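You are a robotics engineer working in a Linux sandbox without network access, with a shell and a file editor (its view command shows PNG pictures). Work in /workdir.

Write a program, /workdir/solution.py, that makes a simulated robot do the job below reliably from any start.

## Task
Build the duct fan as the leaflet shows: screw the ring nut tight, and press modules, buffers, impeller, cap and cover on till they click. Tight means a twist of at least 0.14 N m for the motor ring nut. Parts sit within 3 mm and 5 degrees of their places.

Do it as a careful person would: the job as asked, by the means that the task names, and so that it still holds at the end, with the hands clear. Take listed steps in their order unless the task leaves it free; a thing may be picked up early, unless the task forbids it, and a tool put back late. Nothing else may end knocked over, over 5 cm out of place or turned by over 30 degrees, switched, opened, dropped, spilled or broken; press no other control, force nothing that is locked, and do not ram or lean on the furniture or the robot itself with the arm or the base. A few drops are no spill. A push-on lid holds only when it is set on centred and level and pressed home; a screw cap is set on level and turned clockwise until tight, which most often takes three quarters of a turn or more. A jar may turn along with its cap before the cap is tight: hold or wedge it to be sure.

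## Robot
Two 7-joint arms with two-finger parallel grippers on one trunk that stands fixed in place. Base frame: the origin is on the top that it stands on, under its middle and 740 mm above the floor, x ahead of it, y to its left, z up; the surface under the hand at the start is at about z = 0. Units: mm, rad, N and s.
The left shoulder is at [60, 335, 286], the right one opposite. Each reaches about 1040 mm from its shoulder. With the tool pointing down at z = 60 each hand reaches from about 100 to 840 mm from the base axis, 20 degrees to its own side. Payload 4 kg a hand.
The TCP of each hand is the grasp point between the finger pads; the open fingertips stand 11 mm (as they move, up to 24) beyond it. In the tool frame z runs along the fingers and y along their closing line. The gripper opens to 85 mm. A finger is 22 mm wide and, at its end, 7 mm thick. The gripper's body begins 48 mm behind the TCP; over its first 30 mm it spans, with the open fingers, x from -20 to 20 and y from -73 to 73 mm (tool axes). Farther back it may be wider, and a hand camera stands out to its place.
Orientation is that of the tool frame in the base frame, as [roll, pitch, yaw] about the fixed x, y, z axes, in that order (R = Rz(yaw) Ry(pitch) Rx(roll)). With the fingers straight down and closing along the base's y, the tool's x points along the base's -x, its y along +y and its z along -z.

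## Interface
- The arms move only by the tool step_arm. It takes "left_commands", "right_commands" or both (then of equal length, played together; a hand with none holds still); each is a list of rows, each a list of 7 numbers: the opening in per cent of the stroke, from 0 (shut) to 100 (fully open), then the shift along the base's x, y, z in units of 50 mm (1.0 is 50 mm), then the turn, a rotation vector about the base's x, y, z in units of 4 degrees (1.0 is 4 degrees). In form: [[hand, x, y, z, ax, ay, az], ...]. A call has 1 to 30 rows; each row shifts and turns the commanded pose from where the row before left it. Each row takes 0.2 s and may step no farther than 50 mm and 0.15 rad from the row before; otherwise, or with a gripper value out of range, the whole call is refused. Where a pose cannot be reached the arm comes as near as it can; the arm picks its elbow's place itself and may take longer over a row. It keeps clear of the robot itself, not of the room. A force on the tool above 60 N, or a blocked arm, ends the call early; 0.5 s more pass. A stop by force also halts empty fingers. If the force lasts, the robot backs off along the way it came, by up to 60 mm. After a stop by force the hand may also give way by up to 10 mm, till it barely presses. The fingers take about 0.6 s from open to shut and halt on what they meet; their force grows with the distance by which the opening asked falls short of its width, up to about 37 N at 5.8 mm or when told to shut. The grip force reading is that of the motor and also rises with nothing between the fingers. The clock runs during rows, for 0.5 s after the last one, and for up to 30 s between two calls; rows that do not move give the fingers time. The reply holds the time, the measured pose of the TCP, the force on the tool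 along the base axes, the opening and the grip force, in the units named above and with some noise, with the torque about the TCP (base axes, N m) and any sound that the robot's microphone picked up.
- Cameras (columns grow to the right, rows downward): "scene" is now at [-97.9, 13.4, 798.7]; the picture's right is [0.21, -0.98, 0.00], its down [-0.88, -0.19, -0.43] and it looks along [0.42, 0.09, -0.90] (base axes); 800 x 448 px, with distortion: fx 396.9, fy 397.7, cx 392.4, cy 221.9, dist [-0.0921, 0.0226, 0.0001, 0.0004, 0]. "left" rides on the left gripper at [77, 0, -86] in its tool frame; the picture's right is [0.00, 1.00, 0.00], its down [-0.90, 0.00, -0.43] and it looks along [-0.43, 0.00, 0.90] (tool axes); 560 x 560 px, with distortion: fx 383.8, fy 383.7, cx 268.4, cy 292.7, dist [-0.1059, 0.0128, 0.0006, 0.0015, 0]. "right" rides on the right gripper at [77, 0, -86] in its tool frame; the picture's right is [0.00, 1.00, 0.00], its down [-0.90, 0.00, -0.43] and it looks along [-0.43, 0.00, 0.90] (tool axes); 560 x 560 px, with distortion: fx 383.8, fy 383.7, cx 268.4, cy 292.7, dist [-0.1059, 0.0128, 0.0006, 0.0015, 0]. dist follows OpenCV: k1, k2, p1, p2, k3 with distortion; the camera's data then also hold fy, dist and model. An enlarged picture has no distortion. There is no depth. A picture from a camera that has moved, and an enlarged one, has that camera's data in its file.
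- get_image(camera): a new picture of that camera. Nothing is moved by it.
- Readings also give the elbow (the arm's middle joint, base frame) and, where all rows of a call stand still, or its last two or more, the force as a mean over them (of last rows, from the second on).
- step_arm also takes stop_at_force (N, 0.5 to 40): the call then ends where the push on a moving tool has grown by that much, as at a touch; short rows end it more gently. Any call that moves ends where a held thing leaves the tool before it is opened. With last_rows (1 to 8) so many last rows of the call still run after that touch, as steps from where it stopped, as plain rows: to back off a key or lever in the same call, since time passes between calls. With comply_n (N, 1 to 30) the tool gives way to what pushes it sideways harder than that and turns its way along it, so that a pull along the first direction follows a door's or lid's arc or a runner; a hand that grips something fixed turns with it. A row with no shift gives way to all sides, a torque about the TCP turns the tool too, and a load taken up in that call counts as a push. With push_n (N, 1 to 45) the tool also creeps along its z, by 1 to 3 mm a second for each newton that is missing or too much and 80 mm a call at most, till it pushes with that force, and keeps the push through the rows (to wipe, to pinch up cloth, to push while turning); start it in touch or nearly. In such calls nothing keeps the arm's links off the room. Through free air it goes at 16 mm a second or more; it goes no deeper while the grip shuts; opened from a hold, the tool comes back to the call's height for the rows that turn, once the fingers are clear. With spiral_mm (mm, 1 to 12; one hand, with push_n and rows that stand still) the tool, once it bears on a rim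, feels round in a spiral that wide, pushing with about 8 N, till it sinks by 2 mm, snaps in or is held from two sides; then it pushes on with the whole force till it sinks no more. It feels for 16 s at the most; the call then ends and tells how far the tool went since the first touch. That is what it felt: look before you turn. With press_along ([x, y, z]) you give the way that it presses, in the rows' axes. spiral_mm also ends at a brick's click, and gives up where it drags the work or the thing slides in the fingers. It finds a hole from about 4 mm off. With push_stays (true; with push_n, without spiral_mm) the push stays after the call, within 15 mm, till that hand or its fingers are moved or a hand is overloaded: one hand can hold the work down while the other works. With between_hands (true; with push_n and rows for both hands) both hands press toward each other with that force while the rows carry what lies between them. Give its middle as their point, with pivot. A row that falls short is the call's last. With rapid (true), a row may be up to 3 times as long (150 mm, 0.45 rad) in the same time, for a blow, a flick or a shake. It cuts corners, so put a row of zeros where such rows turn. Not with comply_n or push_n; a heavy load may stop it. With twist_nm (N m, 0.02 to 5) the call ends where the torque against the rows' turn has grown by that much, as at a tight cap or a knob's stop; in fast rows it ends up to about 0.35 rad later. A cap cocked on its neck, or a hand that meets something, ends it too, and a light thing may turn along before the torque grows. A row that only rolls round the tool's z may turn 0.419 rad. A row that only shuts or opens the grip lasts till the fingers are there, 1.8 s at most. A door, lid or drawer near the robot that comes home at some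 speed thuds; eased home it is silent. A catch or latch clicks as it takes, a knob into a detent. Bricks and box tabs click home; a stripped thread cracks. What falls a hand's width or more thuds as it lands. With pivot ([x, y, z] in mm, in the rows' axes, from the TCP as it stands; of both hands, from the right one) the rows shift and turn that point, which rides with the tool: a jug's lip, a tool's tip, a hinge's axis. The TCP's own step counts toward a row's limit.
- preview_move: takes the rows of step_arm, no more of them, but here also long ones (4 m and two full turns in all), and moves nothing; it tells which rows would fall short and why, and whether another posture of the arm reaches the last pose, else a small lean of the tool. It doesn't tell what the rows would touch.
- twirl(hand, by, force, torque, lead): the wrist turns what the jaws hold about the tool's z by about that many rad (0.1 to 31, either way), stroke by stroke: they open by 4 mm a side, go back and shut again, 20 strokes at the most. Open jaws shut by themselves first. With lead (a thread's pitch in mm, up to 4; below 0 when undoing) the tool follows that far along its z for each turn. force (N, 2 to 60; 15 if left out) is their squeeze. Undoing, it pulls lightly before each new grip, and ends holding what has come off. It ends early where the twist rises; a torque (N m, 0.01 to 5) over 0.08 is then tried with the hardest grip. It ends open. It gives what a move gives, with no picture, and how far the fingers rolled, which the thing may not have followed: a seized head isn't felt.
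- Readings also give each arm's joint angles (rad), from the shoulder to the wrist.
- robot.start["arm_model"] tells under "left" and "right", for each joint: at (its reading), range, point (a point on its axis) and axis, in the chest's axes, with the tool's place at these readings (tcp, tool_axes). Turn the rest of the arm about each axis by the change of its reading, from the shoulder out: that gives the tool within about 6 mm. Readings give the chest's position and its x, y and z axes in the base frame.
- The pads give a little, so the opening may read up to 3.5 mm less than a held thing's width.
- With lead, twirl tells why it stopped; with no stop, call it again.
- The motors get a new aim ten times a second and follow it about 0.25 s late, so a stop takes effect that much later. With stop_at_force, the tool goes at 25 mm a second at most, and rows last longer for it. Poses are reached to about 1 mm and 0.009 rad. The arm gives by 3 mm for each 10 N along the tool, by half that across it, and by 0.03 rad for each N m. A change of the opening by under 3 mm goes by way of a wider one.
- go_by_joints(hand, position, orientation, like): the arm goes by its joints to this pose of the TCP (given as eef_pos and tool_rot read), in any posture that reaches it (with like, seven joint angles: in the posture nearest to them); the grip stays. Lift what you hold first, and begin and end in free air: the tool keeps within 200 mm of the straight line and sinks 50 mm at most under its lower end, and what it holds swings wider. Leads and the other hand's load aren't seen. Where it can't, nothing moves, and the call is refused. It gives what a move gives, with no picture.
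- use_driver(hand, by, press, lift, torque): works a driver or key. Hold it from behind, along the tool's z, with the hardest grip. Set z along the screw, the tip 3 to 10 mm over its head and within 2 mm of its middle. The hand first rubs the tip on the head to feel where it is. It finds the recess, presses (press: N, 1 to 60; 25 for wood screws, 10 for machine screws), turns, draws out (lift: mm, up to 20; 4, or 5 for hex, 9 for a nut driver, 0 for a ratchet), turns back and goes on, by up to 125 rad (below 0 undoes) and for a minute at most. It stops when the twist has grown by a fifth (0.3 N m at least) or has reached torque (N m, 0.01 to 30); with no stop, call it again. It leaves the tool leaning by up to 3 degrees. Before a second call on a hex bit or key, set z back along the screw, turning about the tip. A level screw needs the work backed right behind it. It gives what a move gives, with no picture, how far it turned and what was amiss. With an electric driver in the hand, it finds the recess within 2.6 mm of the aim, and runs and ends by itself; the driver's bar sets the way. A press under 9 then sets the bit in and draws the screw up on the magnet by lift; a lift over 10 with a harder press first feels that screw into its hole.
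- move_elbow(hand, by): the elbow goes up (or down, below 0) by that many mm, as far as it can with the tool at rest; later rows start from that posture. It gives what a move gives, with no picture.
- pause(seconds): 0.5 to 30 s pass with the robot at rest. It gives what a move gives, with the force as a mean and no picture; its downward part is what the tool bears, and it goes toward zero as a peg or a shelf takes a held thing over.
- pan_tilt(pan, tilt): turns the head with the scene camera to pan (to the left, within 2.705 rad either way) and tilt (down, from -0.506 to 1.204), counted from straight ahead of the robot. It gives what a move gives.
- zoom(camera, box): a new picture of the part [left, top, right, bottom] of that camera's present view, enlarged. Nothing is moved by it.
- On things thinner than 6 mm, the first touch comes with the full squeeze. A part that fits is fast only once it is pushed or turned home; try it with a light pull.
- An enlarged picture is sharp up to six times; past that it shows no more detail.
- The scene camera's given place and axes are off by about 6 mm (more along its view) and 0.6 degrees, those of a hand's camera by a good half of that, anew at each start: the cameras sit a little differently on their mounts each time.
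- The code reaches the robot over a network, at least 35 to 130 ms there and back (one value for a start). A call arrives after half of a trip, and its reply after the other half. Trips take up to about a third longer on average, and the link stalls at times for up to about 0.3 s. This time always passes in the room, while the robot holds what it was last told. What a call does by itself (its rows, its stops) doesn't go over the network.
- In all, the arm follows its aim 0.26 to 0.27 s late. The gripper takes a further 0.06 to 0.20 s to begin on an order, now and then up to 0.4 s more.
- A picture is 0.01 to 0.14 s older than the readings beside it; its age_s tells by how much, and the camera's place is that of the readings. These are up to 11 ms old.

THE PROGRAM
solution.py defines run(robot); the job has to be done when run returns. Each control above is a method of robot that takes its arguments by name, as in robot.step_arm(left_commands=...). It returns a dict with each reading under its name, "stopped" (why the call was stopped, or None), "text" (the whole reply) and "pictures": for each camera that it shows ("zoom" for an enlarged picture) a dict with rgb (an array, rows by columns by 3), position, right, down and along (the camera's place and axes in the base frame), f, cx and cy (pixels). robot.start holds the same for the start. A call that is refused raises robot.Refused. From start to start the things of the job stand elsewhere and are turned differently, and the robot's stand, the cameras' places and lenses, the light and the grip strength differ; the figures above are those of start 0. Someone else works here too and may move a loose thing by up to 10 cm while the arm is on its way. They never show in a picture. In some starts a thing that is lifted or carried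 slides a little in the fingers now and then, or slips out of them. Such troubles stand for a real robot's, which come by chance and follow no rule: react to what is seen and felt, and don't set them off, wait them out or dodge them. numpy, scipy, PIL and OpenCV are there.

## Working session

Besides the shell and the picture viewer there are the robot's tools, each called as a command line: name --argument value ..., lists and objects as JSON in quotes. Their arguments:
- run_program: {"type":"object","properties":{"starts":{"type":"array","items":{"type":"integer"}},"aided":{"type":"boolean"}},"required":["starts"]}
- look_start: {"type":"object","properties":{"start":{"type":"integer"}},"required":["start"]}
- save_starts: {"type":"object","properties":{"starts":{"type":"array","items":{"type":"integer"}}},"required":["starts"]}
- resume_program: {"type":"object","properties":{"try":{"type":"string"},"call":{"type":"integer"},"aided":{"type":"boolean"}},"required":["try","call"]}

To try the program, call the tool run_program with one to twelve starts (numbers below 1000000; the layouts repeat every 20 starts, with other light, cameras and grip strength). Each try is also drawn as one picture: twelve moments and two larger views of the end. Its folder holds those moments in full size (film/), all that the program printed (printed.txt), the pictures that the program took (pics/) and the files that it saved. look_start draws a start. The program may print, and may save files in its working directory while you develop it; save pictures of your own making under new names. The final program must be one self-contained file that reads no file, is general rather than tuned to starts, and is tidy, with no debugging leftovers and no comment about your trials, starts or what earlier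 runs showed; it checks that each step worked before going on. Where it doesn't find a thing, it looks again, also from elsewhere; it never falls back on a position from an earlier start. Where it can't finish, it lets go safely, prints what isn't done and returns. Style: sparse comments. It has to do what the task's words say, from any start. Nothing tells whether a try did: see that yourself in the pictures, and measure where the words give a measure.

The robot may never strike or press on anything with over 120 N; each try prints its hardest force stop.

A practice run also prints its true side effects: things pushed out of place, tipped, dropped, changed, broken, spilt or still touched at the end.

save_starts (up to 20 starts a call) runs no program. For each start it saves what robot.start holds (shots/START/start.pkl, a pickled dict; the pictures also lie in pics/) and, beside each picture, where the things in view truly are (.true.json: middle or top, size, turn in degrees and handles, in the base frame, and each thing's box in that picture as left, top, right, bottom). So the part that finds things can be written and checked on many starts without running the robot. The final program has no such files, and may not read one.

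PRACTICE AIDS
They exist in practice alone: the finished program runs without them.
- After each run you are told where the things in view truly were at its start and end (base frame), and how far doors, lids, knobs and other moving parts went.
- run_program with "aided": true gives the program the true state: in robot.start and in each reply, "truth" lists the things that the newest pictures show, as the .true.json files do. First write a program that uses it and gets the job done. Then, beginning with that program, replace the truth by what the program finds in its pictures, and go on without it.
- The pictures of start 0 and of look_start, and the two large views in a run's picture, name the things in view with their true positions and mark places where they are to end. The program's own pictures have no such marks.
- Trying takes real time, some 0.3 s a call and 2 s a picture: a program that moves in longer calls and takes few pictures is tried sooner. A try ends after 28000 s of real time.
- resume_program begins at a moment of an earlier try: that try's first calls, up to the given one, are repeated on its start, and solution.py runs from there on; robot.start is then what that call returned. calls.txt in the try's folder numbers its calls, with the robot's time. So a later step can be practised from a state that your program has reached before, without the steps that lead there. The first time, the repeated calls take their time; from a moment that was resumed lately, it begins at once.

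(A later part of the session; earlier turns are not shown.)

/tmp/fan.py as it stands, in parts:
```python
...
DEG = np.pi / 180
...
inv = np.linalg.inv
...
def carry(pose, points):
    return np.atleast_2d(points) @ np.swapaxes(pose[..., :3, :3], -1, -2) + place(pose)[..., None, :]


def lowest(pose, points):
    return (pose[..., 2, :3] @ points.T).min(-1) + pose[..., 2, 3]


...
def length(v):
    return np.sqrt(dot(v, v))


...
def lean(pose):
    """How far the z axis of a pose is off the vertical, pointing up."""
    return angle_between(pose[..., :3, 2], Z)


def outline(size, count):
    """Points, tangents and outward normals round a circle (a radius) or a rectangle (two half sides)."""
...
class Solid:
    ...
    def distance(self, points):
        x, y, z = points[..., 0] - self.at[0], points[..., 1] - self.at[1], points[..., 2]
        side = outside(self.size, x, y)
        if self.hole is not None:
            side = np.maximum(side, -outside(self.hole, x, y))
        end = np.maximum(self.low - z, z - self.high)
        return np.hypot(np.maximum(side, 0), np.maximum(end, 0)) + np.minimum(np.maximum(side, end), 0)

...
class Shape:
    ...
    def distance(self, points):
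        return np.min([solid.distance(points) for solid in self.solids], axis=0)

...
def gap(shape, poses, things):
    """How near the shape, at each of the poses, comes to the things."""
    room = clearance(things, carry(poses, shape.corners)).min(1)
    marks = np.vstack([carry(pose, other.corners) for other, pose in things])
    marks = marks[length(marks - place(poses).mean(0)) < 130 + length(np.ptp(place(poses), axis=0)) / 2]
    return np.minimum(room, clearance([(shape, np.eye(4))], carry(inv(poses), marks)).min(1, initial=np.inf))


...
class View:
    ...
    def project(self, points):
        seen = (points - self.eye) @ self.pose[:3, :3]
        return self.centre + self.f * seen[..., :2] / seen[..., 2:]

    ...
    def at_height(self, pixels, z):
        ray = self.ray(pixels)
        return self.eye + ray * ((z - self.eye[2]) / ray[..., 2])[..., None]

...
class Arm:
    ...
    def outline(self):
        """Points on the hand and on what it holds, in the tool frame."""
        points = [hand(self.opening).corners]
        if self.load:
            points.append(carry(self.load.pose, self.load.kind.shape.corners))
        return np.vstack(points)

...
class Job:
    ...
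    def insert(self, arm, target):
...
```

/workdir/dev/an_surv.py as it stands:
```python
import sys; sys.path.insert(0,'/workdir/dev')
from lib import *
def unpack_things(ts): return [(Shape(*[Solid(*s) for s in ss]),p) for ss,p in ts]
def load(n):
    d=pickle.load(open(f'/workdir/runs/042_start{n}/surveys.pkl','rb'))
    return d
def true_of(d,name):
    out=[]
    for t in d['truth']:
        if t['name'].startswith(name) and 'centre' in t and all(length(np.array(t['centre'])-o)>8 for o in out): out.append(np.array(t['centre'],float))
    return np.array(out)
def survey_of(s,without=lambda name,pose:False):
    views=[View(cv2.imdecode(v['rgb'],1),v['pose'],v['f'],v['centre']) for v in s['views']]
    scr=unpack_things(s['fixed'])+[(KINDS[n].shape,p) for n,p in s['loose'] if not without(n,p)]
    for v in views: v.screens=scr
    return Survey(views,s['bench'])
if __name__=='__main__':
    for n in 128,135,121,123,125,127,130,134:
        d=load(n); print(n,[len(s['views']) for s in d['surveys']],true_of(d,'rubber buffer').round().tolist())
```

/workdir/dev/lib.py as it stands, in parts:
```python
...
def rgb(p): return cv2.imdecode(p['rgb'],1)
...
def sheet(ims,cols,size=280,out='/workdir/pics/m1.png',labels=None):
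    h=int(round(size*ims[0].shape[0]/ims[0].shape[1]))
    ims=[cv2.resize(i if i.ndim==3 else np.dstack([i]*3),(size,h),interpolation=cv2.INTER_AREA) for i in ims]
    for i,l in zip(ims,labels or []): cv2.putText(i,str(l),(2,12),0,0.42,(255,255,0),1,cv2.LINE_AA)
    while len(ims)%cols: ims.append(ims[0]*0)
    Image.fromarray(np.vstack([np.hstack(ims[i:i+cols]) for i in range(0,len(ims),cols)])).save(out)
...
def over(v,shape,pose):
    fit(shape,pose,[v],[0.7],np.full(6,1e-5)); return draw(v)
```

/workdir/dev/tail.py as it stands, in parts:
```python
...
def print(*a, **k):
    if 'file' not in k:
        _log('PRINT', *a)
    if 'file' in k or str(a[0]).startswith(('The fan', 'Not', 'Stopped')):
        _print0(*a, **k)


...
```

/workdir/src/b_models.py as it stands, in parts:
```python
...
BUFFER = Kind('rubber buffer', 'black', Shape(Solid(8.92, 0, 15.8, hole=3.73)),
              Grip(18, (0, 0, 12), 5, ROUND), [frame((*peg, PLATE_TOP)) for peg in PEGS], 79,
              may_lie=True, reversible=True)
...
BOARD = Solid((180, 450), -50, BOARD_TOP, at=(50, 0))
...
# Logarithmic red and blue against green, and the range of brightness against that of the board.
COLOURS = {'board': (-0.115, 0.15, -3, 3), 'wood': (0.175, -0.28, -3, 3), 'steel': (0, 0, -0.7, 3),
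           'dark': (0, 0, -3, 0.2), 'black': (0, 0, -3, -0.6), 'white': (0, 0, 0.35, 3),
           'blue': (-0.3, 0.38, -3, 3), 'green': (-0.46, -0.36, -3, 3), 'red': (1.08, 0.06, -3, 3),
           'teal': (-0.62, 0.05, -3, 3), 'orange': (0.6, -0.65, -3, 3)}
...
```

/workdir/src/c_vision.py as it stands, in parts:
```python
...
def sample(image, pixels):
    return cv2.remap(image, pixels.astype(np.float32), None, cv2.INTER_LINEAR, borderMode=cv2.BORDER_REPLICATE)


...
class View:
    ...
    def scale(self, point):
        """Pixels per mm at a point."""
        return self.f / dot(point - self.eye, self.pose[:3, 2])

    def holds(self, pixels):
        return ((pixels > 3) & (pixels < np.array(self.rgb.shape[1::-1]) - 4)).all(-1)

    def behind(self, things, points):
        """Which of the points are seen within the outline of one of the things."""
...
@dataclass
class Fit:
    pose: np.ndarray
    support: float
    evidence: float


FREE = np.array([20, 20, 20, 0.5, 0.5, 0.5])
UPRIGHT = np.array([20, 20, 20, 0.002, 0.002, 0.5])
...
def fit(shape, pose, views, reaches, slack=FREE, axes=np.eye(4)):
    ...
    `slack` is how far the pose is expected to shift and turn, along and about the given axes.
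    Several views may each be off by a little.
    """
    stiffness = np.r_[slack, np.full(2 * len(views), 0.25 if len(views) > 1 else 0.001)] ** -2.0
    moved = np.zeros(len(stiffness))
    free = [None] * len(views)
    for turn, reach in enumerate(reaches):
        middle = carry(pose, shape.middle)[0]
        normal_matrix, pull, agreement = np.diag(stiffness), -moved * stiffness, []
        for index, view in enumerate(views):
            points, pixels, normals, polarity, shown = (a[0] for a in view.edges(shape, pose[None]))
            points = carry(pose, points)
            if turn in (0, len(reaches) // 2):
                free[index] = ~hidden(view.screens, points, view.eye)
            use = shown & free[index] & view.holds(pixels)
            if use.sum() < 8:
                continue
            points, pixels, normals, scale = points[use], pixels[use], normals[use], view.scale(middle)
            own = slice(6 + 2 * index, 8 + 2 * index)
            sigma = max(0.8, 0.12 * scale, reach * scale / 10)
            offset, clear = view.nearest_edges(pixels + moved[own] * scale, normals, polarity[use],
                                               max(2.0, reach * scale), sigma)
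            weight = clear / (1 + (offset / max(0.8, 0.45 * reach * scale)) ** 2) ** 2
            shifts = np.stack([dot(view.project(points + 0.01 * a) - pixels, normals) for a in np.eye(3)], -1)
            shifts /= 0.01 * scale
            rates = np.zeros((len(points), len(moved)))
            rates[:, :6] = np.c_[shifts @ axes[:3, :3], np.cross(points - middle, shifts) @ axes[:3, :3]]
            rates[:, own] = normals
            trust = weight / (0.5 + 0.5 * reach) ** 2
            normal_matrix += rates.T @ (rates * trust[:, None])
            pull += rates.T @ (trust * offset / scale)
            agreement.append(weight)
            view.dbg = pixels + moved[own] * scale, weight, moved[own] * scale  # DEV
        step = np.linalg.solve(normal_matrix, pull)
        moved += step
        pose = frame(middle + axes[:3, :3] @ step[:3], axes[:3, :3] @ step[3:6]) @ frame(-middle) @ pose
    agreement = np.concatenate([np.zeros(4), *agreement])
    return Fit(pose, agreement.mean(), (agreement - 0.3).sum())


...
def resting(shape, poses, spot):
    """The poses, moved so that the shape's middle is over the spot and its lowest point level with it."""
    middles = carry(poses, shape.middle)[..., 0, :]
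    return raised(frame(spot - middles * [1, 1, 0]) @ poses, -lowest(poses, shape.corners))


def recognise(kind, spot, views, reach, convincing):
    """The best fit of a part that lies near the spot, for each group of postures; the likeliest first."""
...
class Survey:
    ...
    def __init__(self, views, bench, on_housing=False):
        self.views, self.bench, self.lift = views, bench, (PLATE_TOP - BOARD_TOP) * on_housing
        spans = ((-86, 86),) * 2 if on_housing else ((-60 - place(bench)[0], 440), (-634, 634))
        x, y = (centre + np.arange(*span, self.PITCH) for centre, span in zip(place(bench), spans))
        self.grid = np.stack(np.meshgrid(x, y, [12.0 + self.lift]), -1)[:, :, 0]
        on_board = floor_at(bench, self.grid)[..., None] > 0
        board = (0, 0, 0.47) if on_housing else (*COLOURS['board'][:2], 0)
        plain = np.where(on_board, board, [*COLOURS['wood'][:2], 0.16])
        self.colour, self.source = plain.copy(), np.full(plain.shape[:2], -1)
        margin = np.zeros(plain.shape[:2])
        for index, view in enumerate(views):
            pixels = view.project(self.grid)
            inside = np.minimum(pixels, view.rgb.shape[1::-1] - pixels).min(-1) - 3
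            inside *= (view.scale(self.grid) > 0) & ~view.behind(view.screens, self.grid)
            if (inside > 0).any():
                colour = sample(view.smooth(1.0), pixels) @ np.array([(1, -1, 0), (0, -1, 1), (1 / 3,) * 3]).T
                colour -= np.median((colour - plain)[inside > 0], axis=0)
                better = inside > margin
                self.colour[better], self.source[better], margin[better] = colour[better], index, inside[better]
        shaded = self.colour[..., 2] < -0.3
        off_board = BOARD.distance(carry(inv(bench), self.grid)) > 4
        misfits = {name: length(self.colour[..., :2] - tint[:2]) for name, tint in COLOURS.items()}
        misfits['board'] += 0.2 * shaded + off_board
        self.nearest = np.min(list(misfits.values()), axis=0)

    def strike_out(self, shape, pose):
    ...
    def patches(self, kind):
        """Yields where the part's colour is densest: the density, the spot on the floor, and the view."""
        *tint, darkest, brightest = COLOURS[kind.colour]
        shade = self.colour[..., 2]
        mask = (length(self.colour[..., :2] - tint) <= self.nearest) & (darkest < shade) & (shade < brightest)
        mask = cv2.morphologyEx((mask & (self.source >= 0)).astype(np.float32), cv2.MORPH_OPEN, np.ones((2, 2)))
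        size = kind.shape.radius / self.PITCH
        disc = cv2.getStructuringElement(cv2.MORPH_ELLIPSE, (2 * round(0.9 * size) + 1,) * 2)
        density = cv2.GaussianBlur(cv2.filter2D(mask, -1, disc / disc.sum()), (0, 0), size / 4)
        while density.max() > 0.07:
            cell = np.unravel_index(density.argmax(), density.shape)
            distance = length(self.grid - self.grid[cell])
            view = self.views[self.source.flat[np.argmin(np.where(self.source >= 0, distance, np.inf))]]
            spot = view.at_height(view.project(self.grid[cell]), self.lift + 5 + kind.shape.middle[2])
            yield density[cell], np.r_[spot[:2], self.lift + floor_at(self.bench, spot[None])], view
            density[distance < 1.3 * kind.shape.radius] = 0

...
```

```bash
cd /workdir; cat > dev/an_surv2.py <<'EOF'
import sys; sys.path.insert(0,'/workdir/dev')
from an_surv import *
rows=[];ims=[];labs=[]
for n in 128,135,121,123,125,127,130,134:
    d=load(n); T=true_of(d,'rubber buffer')
    for si,s in enumerate(d['surveys']):
        sv=survey_of(s,lambda name,p:name=='rubber buffer')
        for t in T:
            c=np.unravel_index(length((sv.grid-t)[...,:2]).argmin(),sv.source.shape)
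            if sv.source[c]<0: continue
            v=sv.views[sv.source[c]]
            g=v.at_height(v.project(t),12.)
            m=(length(sv.grid-g)<9)&(sv.source>=0)
            if m.sum()<20: continue
            col=sv.colour[m]; o=np.argsort(col[:,2])
            dk=col[o[:len(o)//2]]
            print(n,si,len(s['views']),t.round(),'cells',m.sum(),'dark half tint',dk[:,:2].mean(0),'shade pct',np.percentile(col[:,2],[10,50,80]))
EOF
OMP_NUM_THREADS=1 timeout 500 python3 dev/an_surv2.py | awk 'NR%3==0' | head -80
```

```text
128 0 6 [ 184. -158.    8.] cells 64 dark half tint [ 0.06 -0.08] shade pct [-1.15 -0.76 -0.61]
128 4 1 [ 80. -97.   8.] cells 65 dark half tint [ 0.08 -0.09] shade pct [-1.7  -0.96 -0.56]
128 6 6 [ 80. -97.   8.] cells 62 dark half tint [ 0.06 -0.07] shade pct [-1.13 -0.54 -0.52]
128 10 1 [ 208. -139.   17.] cells 61 dark half tint [ 0.02 -0.03] shade pct [-1.86 -1.22 -0.95]
128 16 1 [ 208. -139.   17.] cells 63 dark half tint [-0.01  0.01] shade pct [-1.48 -0.71 -0.61]
128 17 1 [ 184. -158.    8.] cells 65 dark half tint [ 0.03 -0.04] shade pct [-1.91 -1.08 -0.67]
128 18 1 [ 80. -97.   8.] cells 64 dark half tint [ 0.12 -0.17] shade pct [-1.35 -1.19 -0.72]
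128 19 1 [ 80. -97.   8.] cells 64 dark half tint [ 0.08 -0.09] shade pct [-1.64 -0.95 -0.58]
135 0 6 [ 212. -361.   17.] cells 66 dark half tint [0.01 0.  ] shade pct [-1.49 -0.79 -0.65]
135 1 1 [ 312. -350.   17.] cells 63 dark half tint [ 0.01 -0.02] shade pct [-1.55 -0.97 -0.88]
135 2 6 [ 212. -361.   17.] cells 66 dark half tint [0.01 0.  ] shade pct [-1.5  -0.79 -0.65]
135 3 1 [ 312. -350.   17.] cells 63 dark half tint [ 0.01 -0.01] shade pct [-1.55 -0.94 -0.87]
135 4 1 [ 312. -350.   17.] cells 62 dark half tint [-0.02 -0.  ] shade pct [-1.52 -1.13 -0.62]
135 7 1 [ 312. -350.   17.] cells 63 dark half tint [-0.01  0.02] shade pct [-1.59 -0.78 -0.47]
135 13 1 [ 212. -361.   17.] cells 64 dark half tint [-0.01 -0.03] shade pct [-1.94 -1.25 -0.71]
135 14 1 [ 312. -350.   17.] cells 65 dark half tint [0. 0.] shade pct [-1.75 -1.07 -0.49]
135 17 1 [ 312. -350.   17.] cells 63 dark half tint [-0.02  0.01] shade pct [-1.45 -1.23 -0.68]
121 0 6 [ 566. -375.    8.] cells 64 dark half tint [0.01 0.02] shade pct [-1.3  -1.05 -0.73]
121 3 6 [ 267. -200.   17.] cells 62 dark half tint [-0.01  0.01] shade pct [-1.37 -0.85 -0.51]
121 4 1 [ 267. -200.   17.] cells 62 dark half tint [-0.01  0.  ] shade pct [-1.46 -0.94 -0.59]
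121 9 1 [ 177. -300.    8.] cells 64 dark half tint [ 0.05 -0.09] shade pct [-1.06 -0.87 -0.76]
121 11 1 [ 267. -200.   17.] cells 64 dark half tint [-0. -0.] shade pct [-1.39 -0.91 -0.61]
121 15 1 [ 267. -200.   17.] cells 65 dark half tint [ 0.01 -0.02] shade pct [-1.75 -0.79 -0.65]
121 16 1 [ 267. -200.   17.] cells 66 dark half tint [-0.02 -0.  ] shade pct [-1.52 -1.   -0.59]
123 0 6 [ 91. -62.   8.] cells 61 dark half tint [ 0.09 -0.1 ] shade pct [-1.16 -0.56 -0.5 ]
123 0 6 [292.  -2.  17.] cells 64 dark half tint [-0.01  0.03] shade pct [-1.45 -0.95 -0.56]
123 4 1 [ 255. -173.   17.] cells 63 dark half tint [ 0.01 -0.02] shade pct [-1.57 -1.12 -0.92]
123 6 6 [ 362. -161.   17.] cells 63 dark half tint [-0.01  0.03] shade pct [-1.35 -1.07 -0.64]
123 11 1 [ 91. -62.   8.] cells 64 dark half tint [ 0.07 -0.1 ] shade pct [-1.25 -0.59 -0.46]
123 15 1 [ 362. -161.   17.] cells 65 dark half tint [-0.01  0.02] shade pct [-1.47 -0.84 -0.52]
123 17 1 [ 91. -62.   8.] cells 62 dark half tint [ 0.09 -0.17] shade pct [-1.31 -1.03 -0.69]
123 19 1 [ 255. -173.   17.] cells 64 dark half tint [-0.   -0.01] shade pct [-1.36 -1.06 -0.79]
123 20 1 [ 362. -161.   17.] cells 61 dark half tint [-0.02  0.04] shade pct [-1.23 -0.64 -0.6 ]
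125 0 6 [ 399. -175.   17.] cells 64 dark half tint [-0.01  0.04] shade pct [-1.36 -1.02 -0.52]
125 0 6 [ 232. -140.   17.] cells 56 dark half tint [ 0.03 -0.04] shade pct [-1.64 -0.79 -0.61]
125 1 6 [ 132. -283.    8.] cells 64 dark half tint [ 0.06 -0.04] shade pct [-1.5  -0.71 -0.56]
125 5 1 [ 132. -283.    8.] cells 67 dark half tint [ 0.06 -0.08] shade pct [-1.57 -0.88 -0.54]
125 9 1 [ 132. -283.    8.] cells 61 dark half tint [ 0.12 -0.18] shade pct [-1.52 -1.27 -0.71]
125 12 1 [ 132. -283.    8.] cells 65 dark half tint [ 0.05 -0.07] shade pct [-1.54 -0.82 -0.44]
125 13 1 [ 469. -420.   17.] cells 61 dark half tint [0.01 0.  ] shade pct [-1.73 -0.72 -0.52]
125 16 1 [ 132. -283.    8.] cells 63 dark half tint [ 0.07 -0.09] shade pct [-1.33 -0.62 -0.44]
127 0 6 [ 344. -313.   17.] cells 61 dark half tint [-0.01  0.01] shade pct [-1.35 -0.67 -0.62]
127 1 6 [ 262. -105.   17.] cells 63 dark half tint [ 0.01 -0.  ] shade pct [-1.41 -0.61 -0.52]
127 1 6 [463. -44.  17.] cells 63 dark half tint [-0.01  0.02] shade pct [-1.26 -0.78 -0.6 ]
127 7 1 [ 344. -313.   17.] cells 62 dark half tint [ 0.02 -0.05] shade pct [-1.5  -1.12 -0.65]
127 10 1 [ 255. -335.    8.] cells 62 dark half tint [ 0.04 -0.04] shade pct [-1.29 -0.76 -0.72]
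127 12 1 [463. -44.  17.] cells 31 dark half tint [-0.02  0.01] shade pct [-1.36 -0.97 -0.42]
127 13 1 [ 255. -335.    8.] cells 65 dark half tint [ 0.03 -0.04] shade pct [-1.42 -0.91 -0.72]
127 14 1 [ 255. -335.    8.] cells 65 dark half tint [ 0.03 -0.02] shade pct [-1.53 -1.19 -0.76]
127 15 1 [ 344. -313.   17.] cells 64 dark half tint [ 0.   -0.01] shade pct [-1.55 -0.72 -0.53]
130 0 6 [ 291. -350.   17.] cells 64 dark half tint [0.01 0.01] shade pct [-1.4  -0.66 -0.59]
130 1 6 [ 323. -203.   17.] cells 64 dark half tint [0.   0.02] shade pct [-1.38 -0.61 -0.48]
130 1 6 [ 202. -357.   17.] cells 65 dark half tint [ 0.01 -0.  ] shade pct [-1.56 -0.67 -0.61]
130 6 1 [ 202. -357.   17.] cells 64 dark half tint [-0.01  0.03] shade pct [-1.22 -0.81 -0.78]
130 10 1 [ 405. -402.   17.] cells 63 dark half tint [ 0.01 -0.01] shade pct [-1.65 -0.89 -0.64]
130 12 1 [ 405. -402.   17.] cells 64 dark half tint [0.01 0.  ] shade pct [-1.62 -0.8  -0.49]
130 14 1 [ 291. -350.   17.] cells 63 dark half tint [0.01 0.01] shade pct [-1.96 -0.7  -0.49]
130 16 1 [ 323. -203.   17.] cells 66 dark half tint [0.02 0.01] shade pct [-1.83 -0.79 -0.42]
134 0 6 [  73. -238.    8.] cells 66 dark half tint [ 0.09 -0.1 ] shade pct [-1.41 -0.68 -0.36]
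134 0 6 [ 261. -325.   17.] cells 64 dark half tint [0.   0.03] shade pct [-1.34 -0.94 -0.62]
134 1 6 [ 407. -185.   17.] cells 61 dark half tint [-0.01  0.04] shade pct [-1.28 -1.04 -0.6 ]
134 4 1 [ 205. -258.   17.] cells 63 dark half tint [ 0.01 -0.01] shade pct [-1.4  -1.24 -0.7 ]
134 5 1 [  73. -238.    8.] cells 65 dark half tint [ 0.08 -0.09] shade pct [-1.46 -0.76 -0.44]
134 10 1 [ 205. -258.   17.] cells 25 dark half tint [ 0.02 -0.01] shade pct [-1.51 -1.45 -1.38]
134 12 1 [ 407. -185.   17.] cells 61 dark half tint [0.   0.01] shade pct [-1.7  -0.67 -0.53]
134 13 1 [ 205. -258.   17.] cells 63 dark half tint [ 0.01 -0.  ] shade pct [-1.65 -1.11 -0.62]
134 14 1 [ 205. -258.   17.] cells 63 dark half tint [-0. -0.] shade pct [-1.63 -0.7  -0.44]
134 15 1 [ 205. -258.   17.] cells 63 dark half tint [-0.01  0.  ] shade pct [-1.49 -1.25 -0.58]
```

```bash
cd /workdir; cp -r src src_042; python3 - <<'EOF'
import sys; sys.path.insert(0,'dev'); from sub import sub
sub('src/b_models.py',"'wood': (0.175, -0.28, -3, 3)","'wood': (0.175, -0.28, -0.85, 3)")
sub('src/c_vision.py',
"""        shaded = self.colour[..., 2] < -0.3
        off_board = BOARD.distance(carry(inv(bench), self.grid)) > 4
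        misfits = {name: length(self.colour[..., :2] - tint[:2]) for name, tint in COLOURS.items()}
        misfits['board'] += 0.2 * shaded + off_board
        self.nearest = np.min(list(misfits.values()), axis=0)
""",
"""        shade = self.colour[..., 2]
        misfits = {name: length(self.colour[..., :2] - tint) + 9 * ((shade < darkest) | (shade > brightest))
                   for name, (*tint, darkest, brightest) in COLOURS.items()}
        misfits['board'] += 0.2 * (shade < -0.3) + (BOARD.distance(carry(inv(bench), self.grid)) > 4)
        nearest = np.min(list(misfits.values()), axis=0)
        self.shows = {name: misfit <= nearest for name, misfit in misfits.items()}
""",
"""        *tint, darkest, brightest = COLOURS[kind.colour]
        shade = self.colour[..., 2]
        mask = (length(self.colour[..., :2] - tint) <= self.nearest) & (darkest < shade) & (shade < brightest)
        mask = cv2.morphologyEx((mask & (self.source >= 0)).astype(np.float32), cv2.MORPH_OPEN, np.ones((2, 2)))
""",
"""        mask = (self.shows[kind.colour] & (self.source >= 0)).astype(np.float32)
        mask = cv2.morphologyEx(mask, cv2.MORPH_OPEN, np.ones((2, 2)))
""",
"""    support: float
    evidence: float
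""","""    support: float
    evidence: float
    exposed: float
""",
"""        normal_matrix, pull, agreement = np.diag(stiffness), -moved * stiffness, []
""","""        normal_matrix, pull, agreement, facing = np.diag(stiffness), -moved * stiffness, [], 1
""",
"""            use = shown & free[index] & view.holds(pixels)
""","""            use, facing = shown & free[index] & view.holds(pixels), facing + shown.sum()
""",
"""    return Fit(pose, agreement.mean(), (agreement - 0.3).sum())
""","""    return Fit(pose, agreement.mean(), (agreement - 0.3).sum(), len(agreement) / facing)
""")
EOF
cat > dev/an_surv3.py <<'EOF'
import sys; sys.path.insert(0,'/workdir/dev')
from an_surv import *
out=[]
for n in map(int,sys.argv[2:]):
    d=load(n); T=true_of(d,'rubber buffer')
    for si,s in enumerate(d['surveys']):
        if si==0: s=dict(s,loose=d['surveys'][1]['loose'] if len(d['surveys'][1]['views'])==1 else d['surveys'][2]['loose'])
        if not s['loose']: continue
        sv=survey_of(s,lambda name,p:name=='rubber buffer')
        for density,spot,v in islice(sv.patches(BUFFER),12):
            f=recognise(BUFFER,spot,[v],4+0.45*BUFFER.shape.radius,0.45)[0]
            mid=carry(f.pose,BUFFER.shape.middle)[0]
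            h=mid[2]-lowest(f.pose,BUFFER.shape.corners)
            under=v.at_height(v.project(mid),spot[2]+h)-h*Z
            pose=resting(BUFFER.shape,f.pose,under)
            err=length((T-under)[:,:2]).min()
            pen=gap(BUFFER.shape,pose[None],v.screens)[0]
            px=v.project(mid); r=v.scale(mid)*22
            crop=cv2.warpAffine(over(v,BUFFER.shape,f.pose),np.array([[60/r,0,60-px[0]*60/r],[0,60/r,60-px[1]*60/r]]),(120,120),flags=cv2.INTER_AREA)
            sil=v.behind([(BUFFER.shape,f.pose)],sv.grid)
            hull=cv2.convexHull(v.project(carry(f.pose,BUFFER.shape.corners)).astype(np.int32)); m=np.zeros(v.rgb.shape[:2],np.uint8); cv2.fillConvexPoly(m,hull,1)
            sil=sample(m,v.project(sv.grid))>0
            seen=sil&(sv.source>=0)
            out.append(dict(n=n,si=si,head=len(s['views'])>1,err=err,density=density,sup=f.support,ev=f.evidence,exp=f.exposed,pen=pen,lean=lean(f.pose)/DEG,crop=crop,under=under,
                 open=seen.sum()/max(sil.sum(),1),shade=np.percentile(sv.colour[seen][:,2],[20,50,80]) if seen.any() else np.zeros(3),black=sv.shows['black'][seen].mean() if seen.any() else 0,dark=sv.shows['dark'][seen].mean() if seen.any() else 0,scale=v.scale(mid),dz=mid[2]-spot[2]-h))
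pickle.dump(out,open(sys.argv[1],'wb'))
EOF
export OMP_NUM_THREADS=1; python3 -c "
import sys; sys.path.insert(0,'dev'); import lib"
(timeout 560 python3 dev/an_surv3.py /tmp/c1.pkl 128 135 121 123 &  timeout 560 python3 dev/an_surv3.py /tmp/c2.pkl 125 127 130 134; wait); ls -la /tmp/c?.pkl
```

```text
-rw-r--r-- 1 agent agent 29094064 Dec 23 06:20 /tmp/c1.pkl
-rw-r--r-- 1 agent agent 23860068 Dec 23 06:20 /tmp/c2.pkl
```

```bash
cd /workdir; cat > dev/an_surv4.py <<'EOF'
import sys; sys.path.insert(0,'/workdir/dev')
from lib import *
C=pickle.load(open('/tmp/c1.pkl','rb'))+pickle.load(open('/tmp/c2.pkl','rb'))
for c in C: c['score']=c['sup']+0.4*min(c['density'],0.5)
for head in True,False:
  for name,sel in ('true',lambda c:c['err']<8),('false',lambda c:c['err']>14):
    S=[c for c in C if c['head']==head and sel(c) and (name=='true' or c['score']>0.6)]
    print('head' if head else 'hand',name,len(S))
    for k in 'score','sup','ev','exp','density','pen','open','black','dark','scale','dz':
        print('   ',k.ljust(8),np.percentile([c[k] for c in S],[0,2,10,50,90,98,100]))
F=sorted([c for c in C if c['err']>14 and c['score']>0.6],key=lambda c:-c['score'])[:60]
sheet([c['crop'] for c in F],12,120,labels=[f"{c['score']:.2f} e{c['exp']:.1f} b{c['black']:.1f}" for c in F])
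F=sorted([c for c in C if c['err']<8],key=lambda c:c['score'])[:36]
sheet([c['crop'] for c in F],12,120,out='/workdir/pics/m2.png',labels=[f"{c['score']:.2f} e{c['exp']:.1f} b{c['black']:.1f}" for c in F])
EOF
OMP_NUM_THREADS=1 python3 dev/an_surv4.py
```

```text
head true 75
    score    [0.46 0.51 0.62 0.88 0.99 1.03 1.03]
    sup      [0.39 0.44 0.56 0.78 0.82 0.83 0.83]
    ev       [10.12 17.99 33.07 65.44 72.36 74.88 74.91]
    exp      [0.9  0.96 1.02 1.02 1.02 1.03 1.03]
    density  [0.11 0.13 0.15 0.25 0.78 0.85 0.86]
    pen      [ 3.97  8.42 17.16 40.   40.   40.   40.  ]
    open     [0.86 0.92 1.   1.   1.   1.   1.  ]
    black    [0.23 0.29 0.47 0.72 0.91 0.93 0.93]
    dark     [0.51 0.54 0.69 0.97 1.   1.   1.  ]
    scale    [0.98 1.01 1.08 1.16 1.26 1.29 1.34]
    dz       [-33.94 -32.51 -21.8  -10.3   -3.35   3.22   6.66]
head false 1
    score    [0.66 0.66 0.66 0.66 0.66 0.66 0.66]
    sup      [0.51 0.51 0.51 0.51 0.51 0.51 0.51]
    ev       [29.66 29.66 29.66 29.66 29.66 29.66 29.66]
    exp      [1.02 1.02 1.02 1.02 1.02 1.02 1.02]
    density  [0.36 0.36 0.36 0.36 0.36 0.36 0.36]
    pen      [40. 40. 40. 40. 40. 40. 40.]
    open     [1. 1. 1. 1. 1. 1. 1.]
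    black    [0.45 0.45 0.45 0.45 0.45 0.45 0.45]
    dark     [0.51 0.51 0.51 0.51 0.51 0.51 0.51]
    scale    [1.14 1.14 1.14 1.14 1.14 1.14 1.14]
    dz       [-3.3 -3.3 -3.3 -3.3 -3.3 -3.3 -3.3]
hand true 440
    score    [0.23 0.36 0.46 0.82 0.99 1.03 1.08]
    sup      [0.18 0.31 0.4  0.71 0.82 0.85 0.88]
    ev       [-15.23   1.62  12.29  52.2   72.66  76.23  78.52]
    exp      [0.16 0.74 1.02 1.02 1.03 1.03 1.03]
    density  [0.07 0.09 0.12 0.27 0.74 0.87 0.96]
    pen      [ 4.67  7.34 20.76 40.   40.   40.   40.  ]
    open     [0.01 0.06 0.9  1.   1.   1.   1.  ]
    black    [0.19 0.4  0.48 0.7  0.94 1.   1.  ]
    dark     [0.49 0.69 0.81 0.97 1.   1.   1.  ]
    scale    [0.48 0.88 0.93 1.21 1.46 1.59 1.94]
    dz       [-33.48 -24.89 -16.3   -7.27   1.76  10.87  20.53]
hand false 307
    score    [0.6  0.6  0.63 0.71 0.89 0.98 1.07]
    sup      [0.4  0.44 0.5  0.59 0.74 0.86 0.89]
    ev       [ 8.59 10.7  18.19 29.32 37.51 41.42 57.81]
    exp      [0.23 0.37 0.63 0.91 1.03 1.03 1.03]
    density  [0.07 0.09 0.14 0.31 0.65 0.84 0.93]
    pen      [-15.66 -13.78  -9.99  -0.17  18.79  40.    40.  ]
    open     [0.   0.   0.   0.58 1.   1.   1.  ]
    black    [0.   0.   0.   0.52 1.   1.   1.  ]
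    dark     [0.  0.  0.  0.9 1.  1.  1. ]
    scale    [0.78 0.9  1.01 1.35 1.74 1.91 2.26]
    dz       [-34.01 -14.95  -4.75   1.88  10.41  17.67  25.92]
```

View /workdir/pics/m1.png

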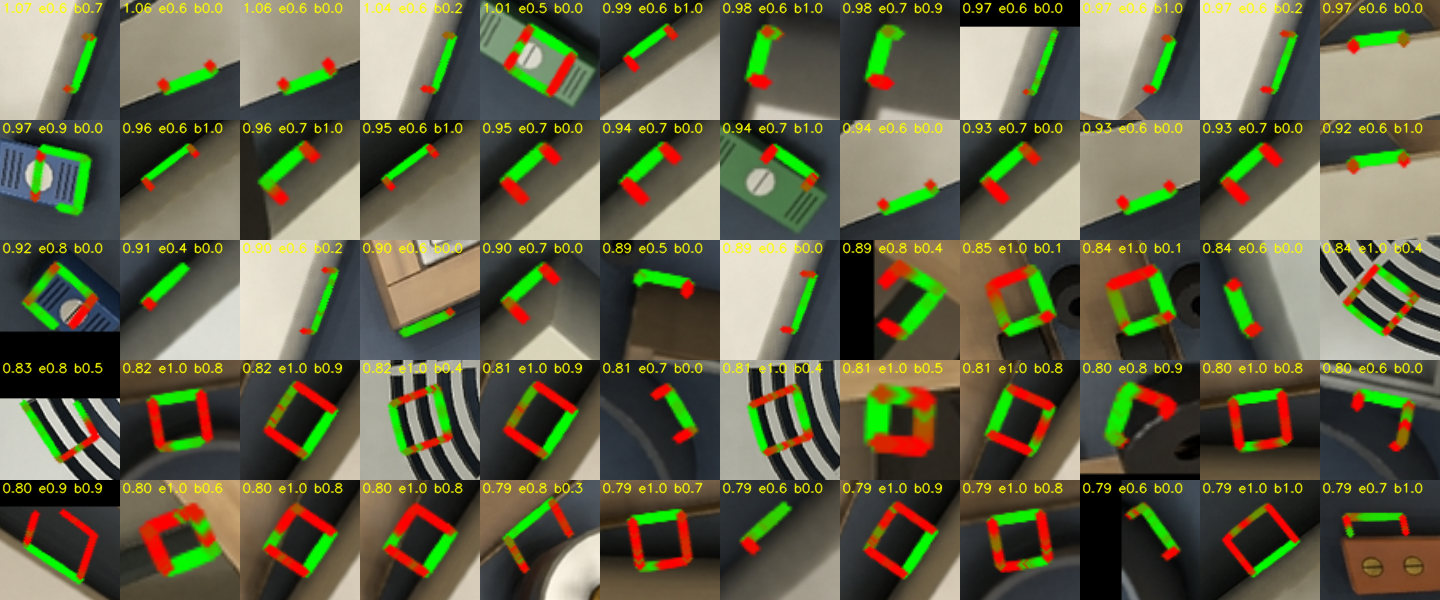

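View /workdir/pics/m2.png

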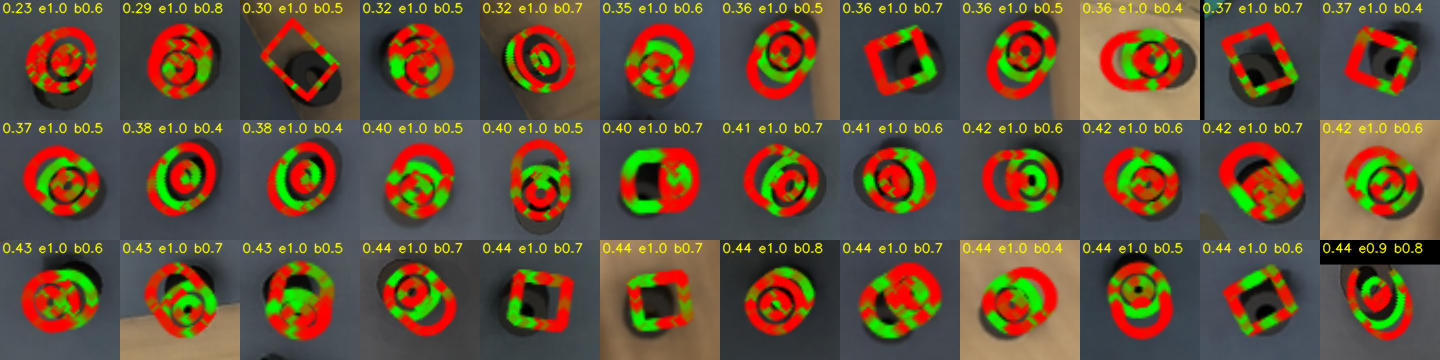

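```bash
cd /workdir; cat > dev/an_surv4.py <<'EOF'
import sys; sys.path.insert(0,'/workdir/dev')
from lib import *
C=pickle.load(open('/tmp/c1.pkl','rb'))+pickle.load(open('/tmp/c2.pkl','rb'))
for c in C: c['score']=c['sup']*min(c['exp'],1)+0.4*min(c['density'],0.5)
best={}
for c in C:
    if c['err']<8:
        k=c['n'],c['si'],tuple((c['under'][:2]/1).round())
        for o in best:
            if o[:2]==k[:2] and length(np.subtract(o[2],k[2]))<16: k=o
        if k not in best or best[k]['score']<c['score']: best[k]=c
for head in True,False:
  for name,S in ('true',[c for c in best.values() if c['head']==head]),('false',[c for c in C if c['head']==head and c['err']>14 and c['pen']>-1.5 and c['score']>0.55]):
    print('head' if head else 'hand',name,len(S))
    for k in 'score','sup','ev','exp','density','pen','open','black','dark','scale','dz':
        print('   ',k.ljust(8),np.percentile([c[k] for c in S],[0,2,10,50,90,98,100]))
F=sorted([c for c in C if c['err']>14 and c['pen']>-1.5],key=lambda c:-c['score'])[:48]
sheet([c['crop'] for c in F],12,120,labels=[f"{c['score']:.2f} p{c['pen']:.0f} d{c['dark']:.1f}" for c in F])
F=sorted(best.values(),key=lambda c:c['score'])[:36]
sheet([c['crop'] for c in F],12,120,out='/workdir/pics/m2.png',labels=[f"{c['score']:.2f} e{c['exp']:.1f} d{c['density']:.1f}" for c in F])
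EOF
OMP_NUM_THREADS=1 python3 dev/an_surv4.py
```

```text
head true 30
    score    [0.6  0.75 0.9  0.98 1.01 1.03 1.03]
    sup      [0.47 0.58 0.71 0.78 0.82 0.83 0.83]
    ev       [23.67 36.25 52.73 67.48 72.49 74.91 74.91]
    exp      [0.91 0.98 1.02 1.02 1.02 1.02 1.02]
    density  [0.19 0.26 0.46 0.67 0.81 0.86 0.86]
    pen      [ 8.44 10.64 20.06 39.45 40.   40.   40.  ]
    open     [0.86 0.94 1.   1.   1.   1.   1.  ]
    black    [0.3  0.36 0.52 0.72 0.9  0.92 0.93]
    dark     [0.52 0.65 0.78 0.97 1.   1.   1.  ]
    scale    [0.98 1.02 1.08 1.16 1.27 1.31 1.34]
    dz       [-31.84 -31.19 -20.37 -10.43  -5.29  -1.19   1.51]
head false 1
    score    [0.66 0.66 0.66 0.66 0.66 0.66 0.66]
    sup      [0.51 0.51 0.51 0.51 0.51 0.51 0.51]
    ev       [29.66 29.66 29.66 29.66 29.66 29.66 29.66]
    exp      [1.02 1.02 1.02 1.02 1.02 1.02 1.02]
    density  [0.36 0.36 0.36 0.36 0.36 0.36 0.36]
    pen      [40. 40. 40. 40. 40. 40. 40.]
    open     [1. 1. 1. 1. 1. 1. 1.]
    black    [0.45 0.45 0.45 0.45 0.45 0.45 0.45]
    dark     [0.51 0.51 0.51 0.51 0.51 0.51 0.51]
    scale    [1.14 1.14 1.14 1.14 1.14 1.14 1.14]
    dz       [-3.3 -3.3 -3.3 -3.3 -3.3 -3.3 -3.3]
hand true 158
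    score    [0.24 0.43 0.76 0.92 1.02 1.04 1.06]
    sup      [0.51 0.54 0.6  0.74 0.82 0.85 0.88]
    ev       [10.88 20.8  36.89 58.75 73.25 76.23 78.34]
    exp      [0.16 0.3  1.02 1.02 1.02 1.03 1.03]
    density  [0.08 0.18 0.37 0.64 0.84 0.94 0.96]
    pen      [ 4.67  7.42 20.9  40.   40.   40.   40.  ]
    open     [0.01 0.03 0.4  1.   1.   1.   1.  ]
    black    [0.32 0.41 0.48 0.69 0.94 1.   1.  ]
    dark     [0.73 0.8  0.83 0.98 1.   1.   1.  ]
    scale    [0.48 0.88 0.93 1.21 1.46 1.66 1.78]
    dz       [-32.94 -24.61 -13.83  -6.73  -0.8    5.66  10.77]
hand false 209
    score    [0.55 0.55 0.57 0.67 0.78 0.82 0.85]
    sup      [0.37 0.41 0.49 0.57 0.64 0.68 0.72]
    ev       [ 6.59 13.14 19.23 28.92 36.38 40.59 47.42]
    exp      [0.63 0.73 0.85 1.03 1.03 1.03 1.03]
    density  [0.08 0.09 0.13 0.33 0.67 0.88 0.94]
    pen      [-1.49 -1.37 -0.6   3.67 40.   40.   40.  ]
    open     [0.   0.   0.38 0.82 1.   1.   1.  ]
    black    [0.   0.   0.   0.47 0.95 1.   1.  ]
    dark     [0.   0.   0.15 0.8  1.   1.   1.  ]
    scale    [0.78 0.91 1.   1.35 1.73 1.85 1.93]
    dz       [-34.01 -20.83  -6.24   1.01  10.57  14.78  25.92]
```

View /workdir/pics/m1.png

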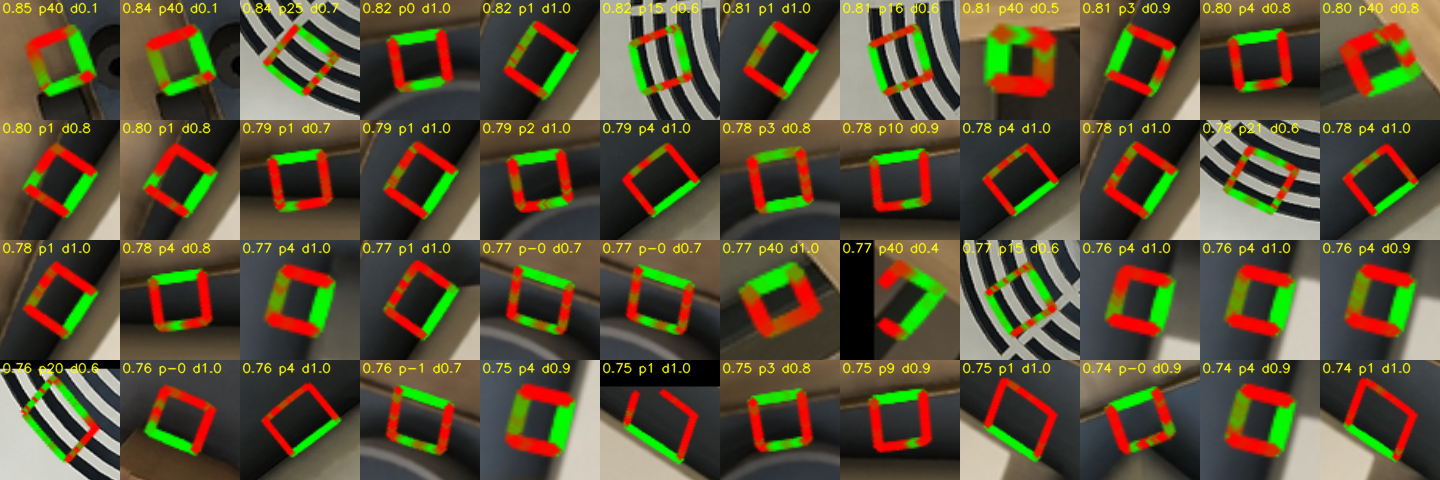

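View /workdir/pics/m2.png

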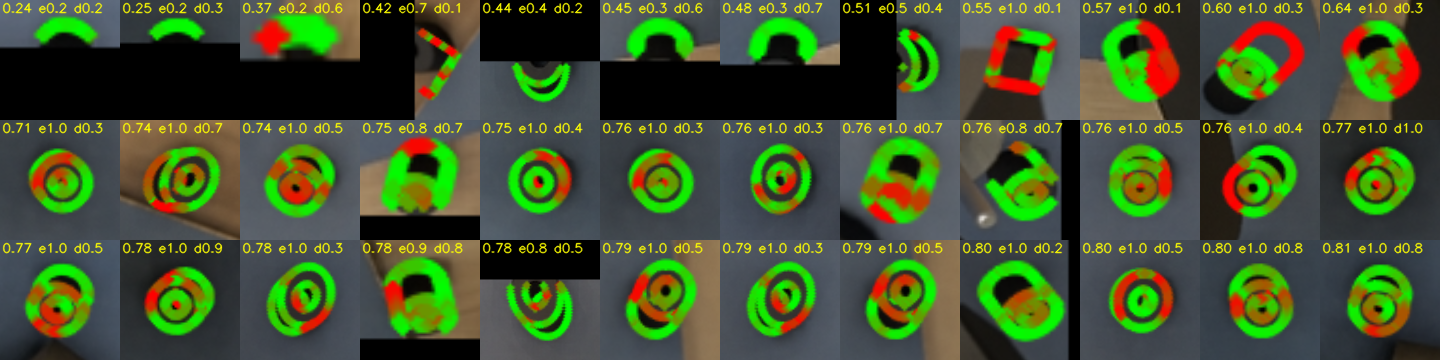

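```bash
cd /workdir; python3 - <<'EOF'
import sys; sys.path.insert(0,'dev'); from sub import sub
sub('src/c_vision.py',
"""class Fit:
    pose: np.ndarray
    support: float
    evidence: float
    exposed: float
""","""class Fit:
    \"\"\"`support` is the share of the edges in sight that is found, `closure` the least such share in any direction.\"\"\"
    pose: np.ndarray
    support: float
    evidence: float
    closure: float
""",
"""        normal_matrix, pull, agreement, facing = np.diag(stiffness), -moved * stiffness, [], 1
""","""        normal_matrix, pull, agreement, closure = np.diag(stiffness), -moved * stiffness, [], [0]
""",
"""            use, facing = shown & free[index] & view.holds(pixels), facing + shown.sum()
            if use.sum() < 8:
                continue
""","""            use = shown & free[index] & view.holds(pixels)
            if use.sum() < 8:
                continue
            facing = (normals @ outline(1.0, 16)[0][:8, :2].T) ** 4
""",
"""            agreement.append(weight)
""","""            agreement.append(weight)
            closure.append((weight @ facing[use] / (facing[shown].sum(0) + 0.5)).min())
""",
"""    return Fit(pose, agreement.mean(), (agreement - 0.3).sum(), len(agreement) / facing)
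""","""    fit_closures[:] = closure[1:]  # DEV
    return Fit(pose, agreement.mean(), (agreement - 0.3).sum(), max(closure))
""",
"""FREE = np.array(""","""fit_closures = []  # DEV
FREE = np.array(""")
EOF
sed -i 's/exp=f.exposed/exp=f.closure/' dev/an_surv3.py
export OMP_NUM_THREADS=1; python3 -c "
import sys; sys.path.insert(0,'dev'); import lib"
(timeout 560 python3 dev/an_surv3.py /tmp/c1.pkl 128 135 121 123 &  timeout 560 python3 dev/an_surv3.py /tmp/c2.pkl 125 127 130 134; wait)
sed -i "s/c\['score'\]=c\['sup'\]\*min(c\['exp'\],1)+/c['score']=c['exp']+/; s/c\['score'\]>0.55/c['score']>0.3/" dev/an_surv4.py; python3 dev/an_surv4.py | grep -vE 'black|open|scale|dz'
```

```text
head true 30
    score    [0.48 0.64 0.8  0.95 1.01 1.03 1.04]
    sup      [0.47 0.58 0.71 0.78 0.82 0.83 0.83]
    ev       [23.67 36.25 52.73 67.48 72.49 74.91 74.91]
    exp      [0.35 0.47 0.6  0.77 0.81 0.83 0.84]
    density  [0.19 0.26 0.46 0.67 0.81 0.86 0.86]
    pen      [ 8.44 10.64 20.06 39.45 40.   40.   40.  ]
    dark     [0.52 0.65 0.78 0.97 1.   1.   1.  ]
head false 1
    score    [0.54 0.54 0.54 0.54 0.54 0.54 0.54]
    sup      [0.51 0.51 0.51 0.51 0.51 0.51 0.51]
    ev       [29.66 29.66 29.66 29.66 29.66 29.66 29.66]
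    exp      [0.39 0.39 0.39 0.39 0.39 0.39 0.39]
    density  [0.36 0.36 0.36 0.36 0.36 0.36 0.36]
    pen      [40. 40. 40. 40. 40. 40. 40.]
    dark     [0.51 0.51 0.51 0.51 0.51 0.51 0.51]
hand true 158
    score    [0.14 0.36 0.69 0.87 1.   1.03 1.04]
    sup      [0.48 0.52 0.6  0.75 0.82 0.85 0.88]
    ev       [10.88 14.02 36.89 59.13 73.25 76.23 78.34]
    exp      [0.02 0.2  0.5  0.68 0.8  0.83 0.84]
    density  [0.09 0.23 0.37 0.64 0.84 0.95 0.96]
    pen      [ 4.67  7.42 20.9  40.   40.   40.   40.  ]
    dark     [0.73 0.8  0.83 0.98 1.   1.   1.  ]
hand false 67
    score    [0.3  0.31 0.31 0.39 0.52 0.61 0.65]
    sup      [0.3  0.31 0.45 0.58 0.64 0.69 0.72]
    ev       [ 0.39  1.02 17.35 31.94 39.17 44.51 47.42]
    exp      [0.11 0.11 0.13 0.27 0.41 0.47 0.59]
    density  [0.08 0.1  0.15 0.35 0.68 0.8  0.89]
    pen      [-1.47 -0.87 -0.55 14.26 40.   40.   40.  ]
    dark     [0.   0.   0.15 0.68 1.   1.   1.  ]
```

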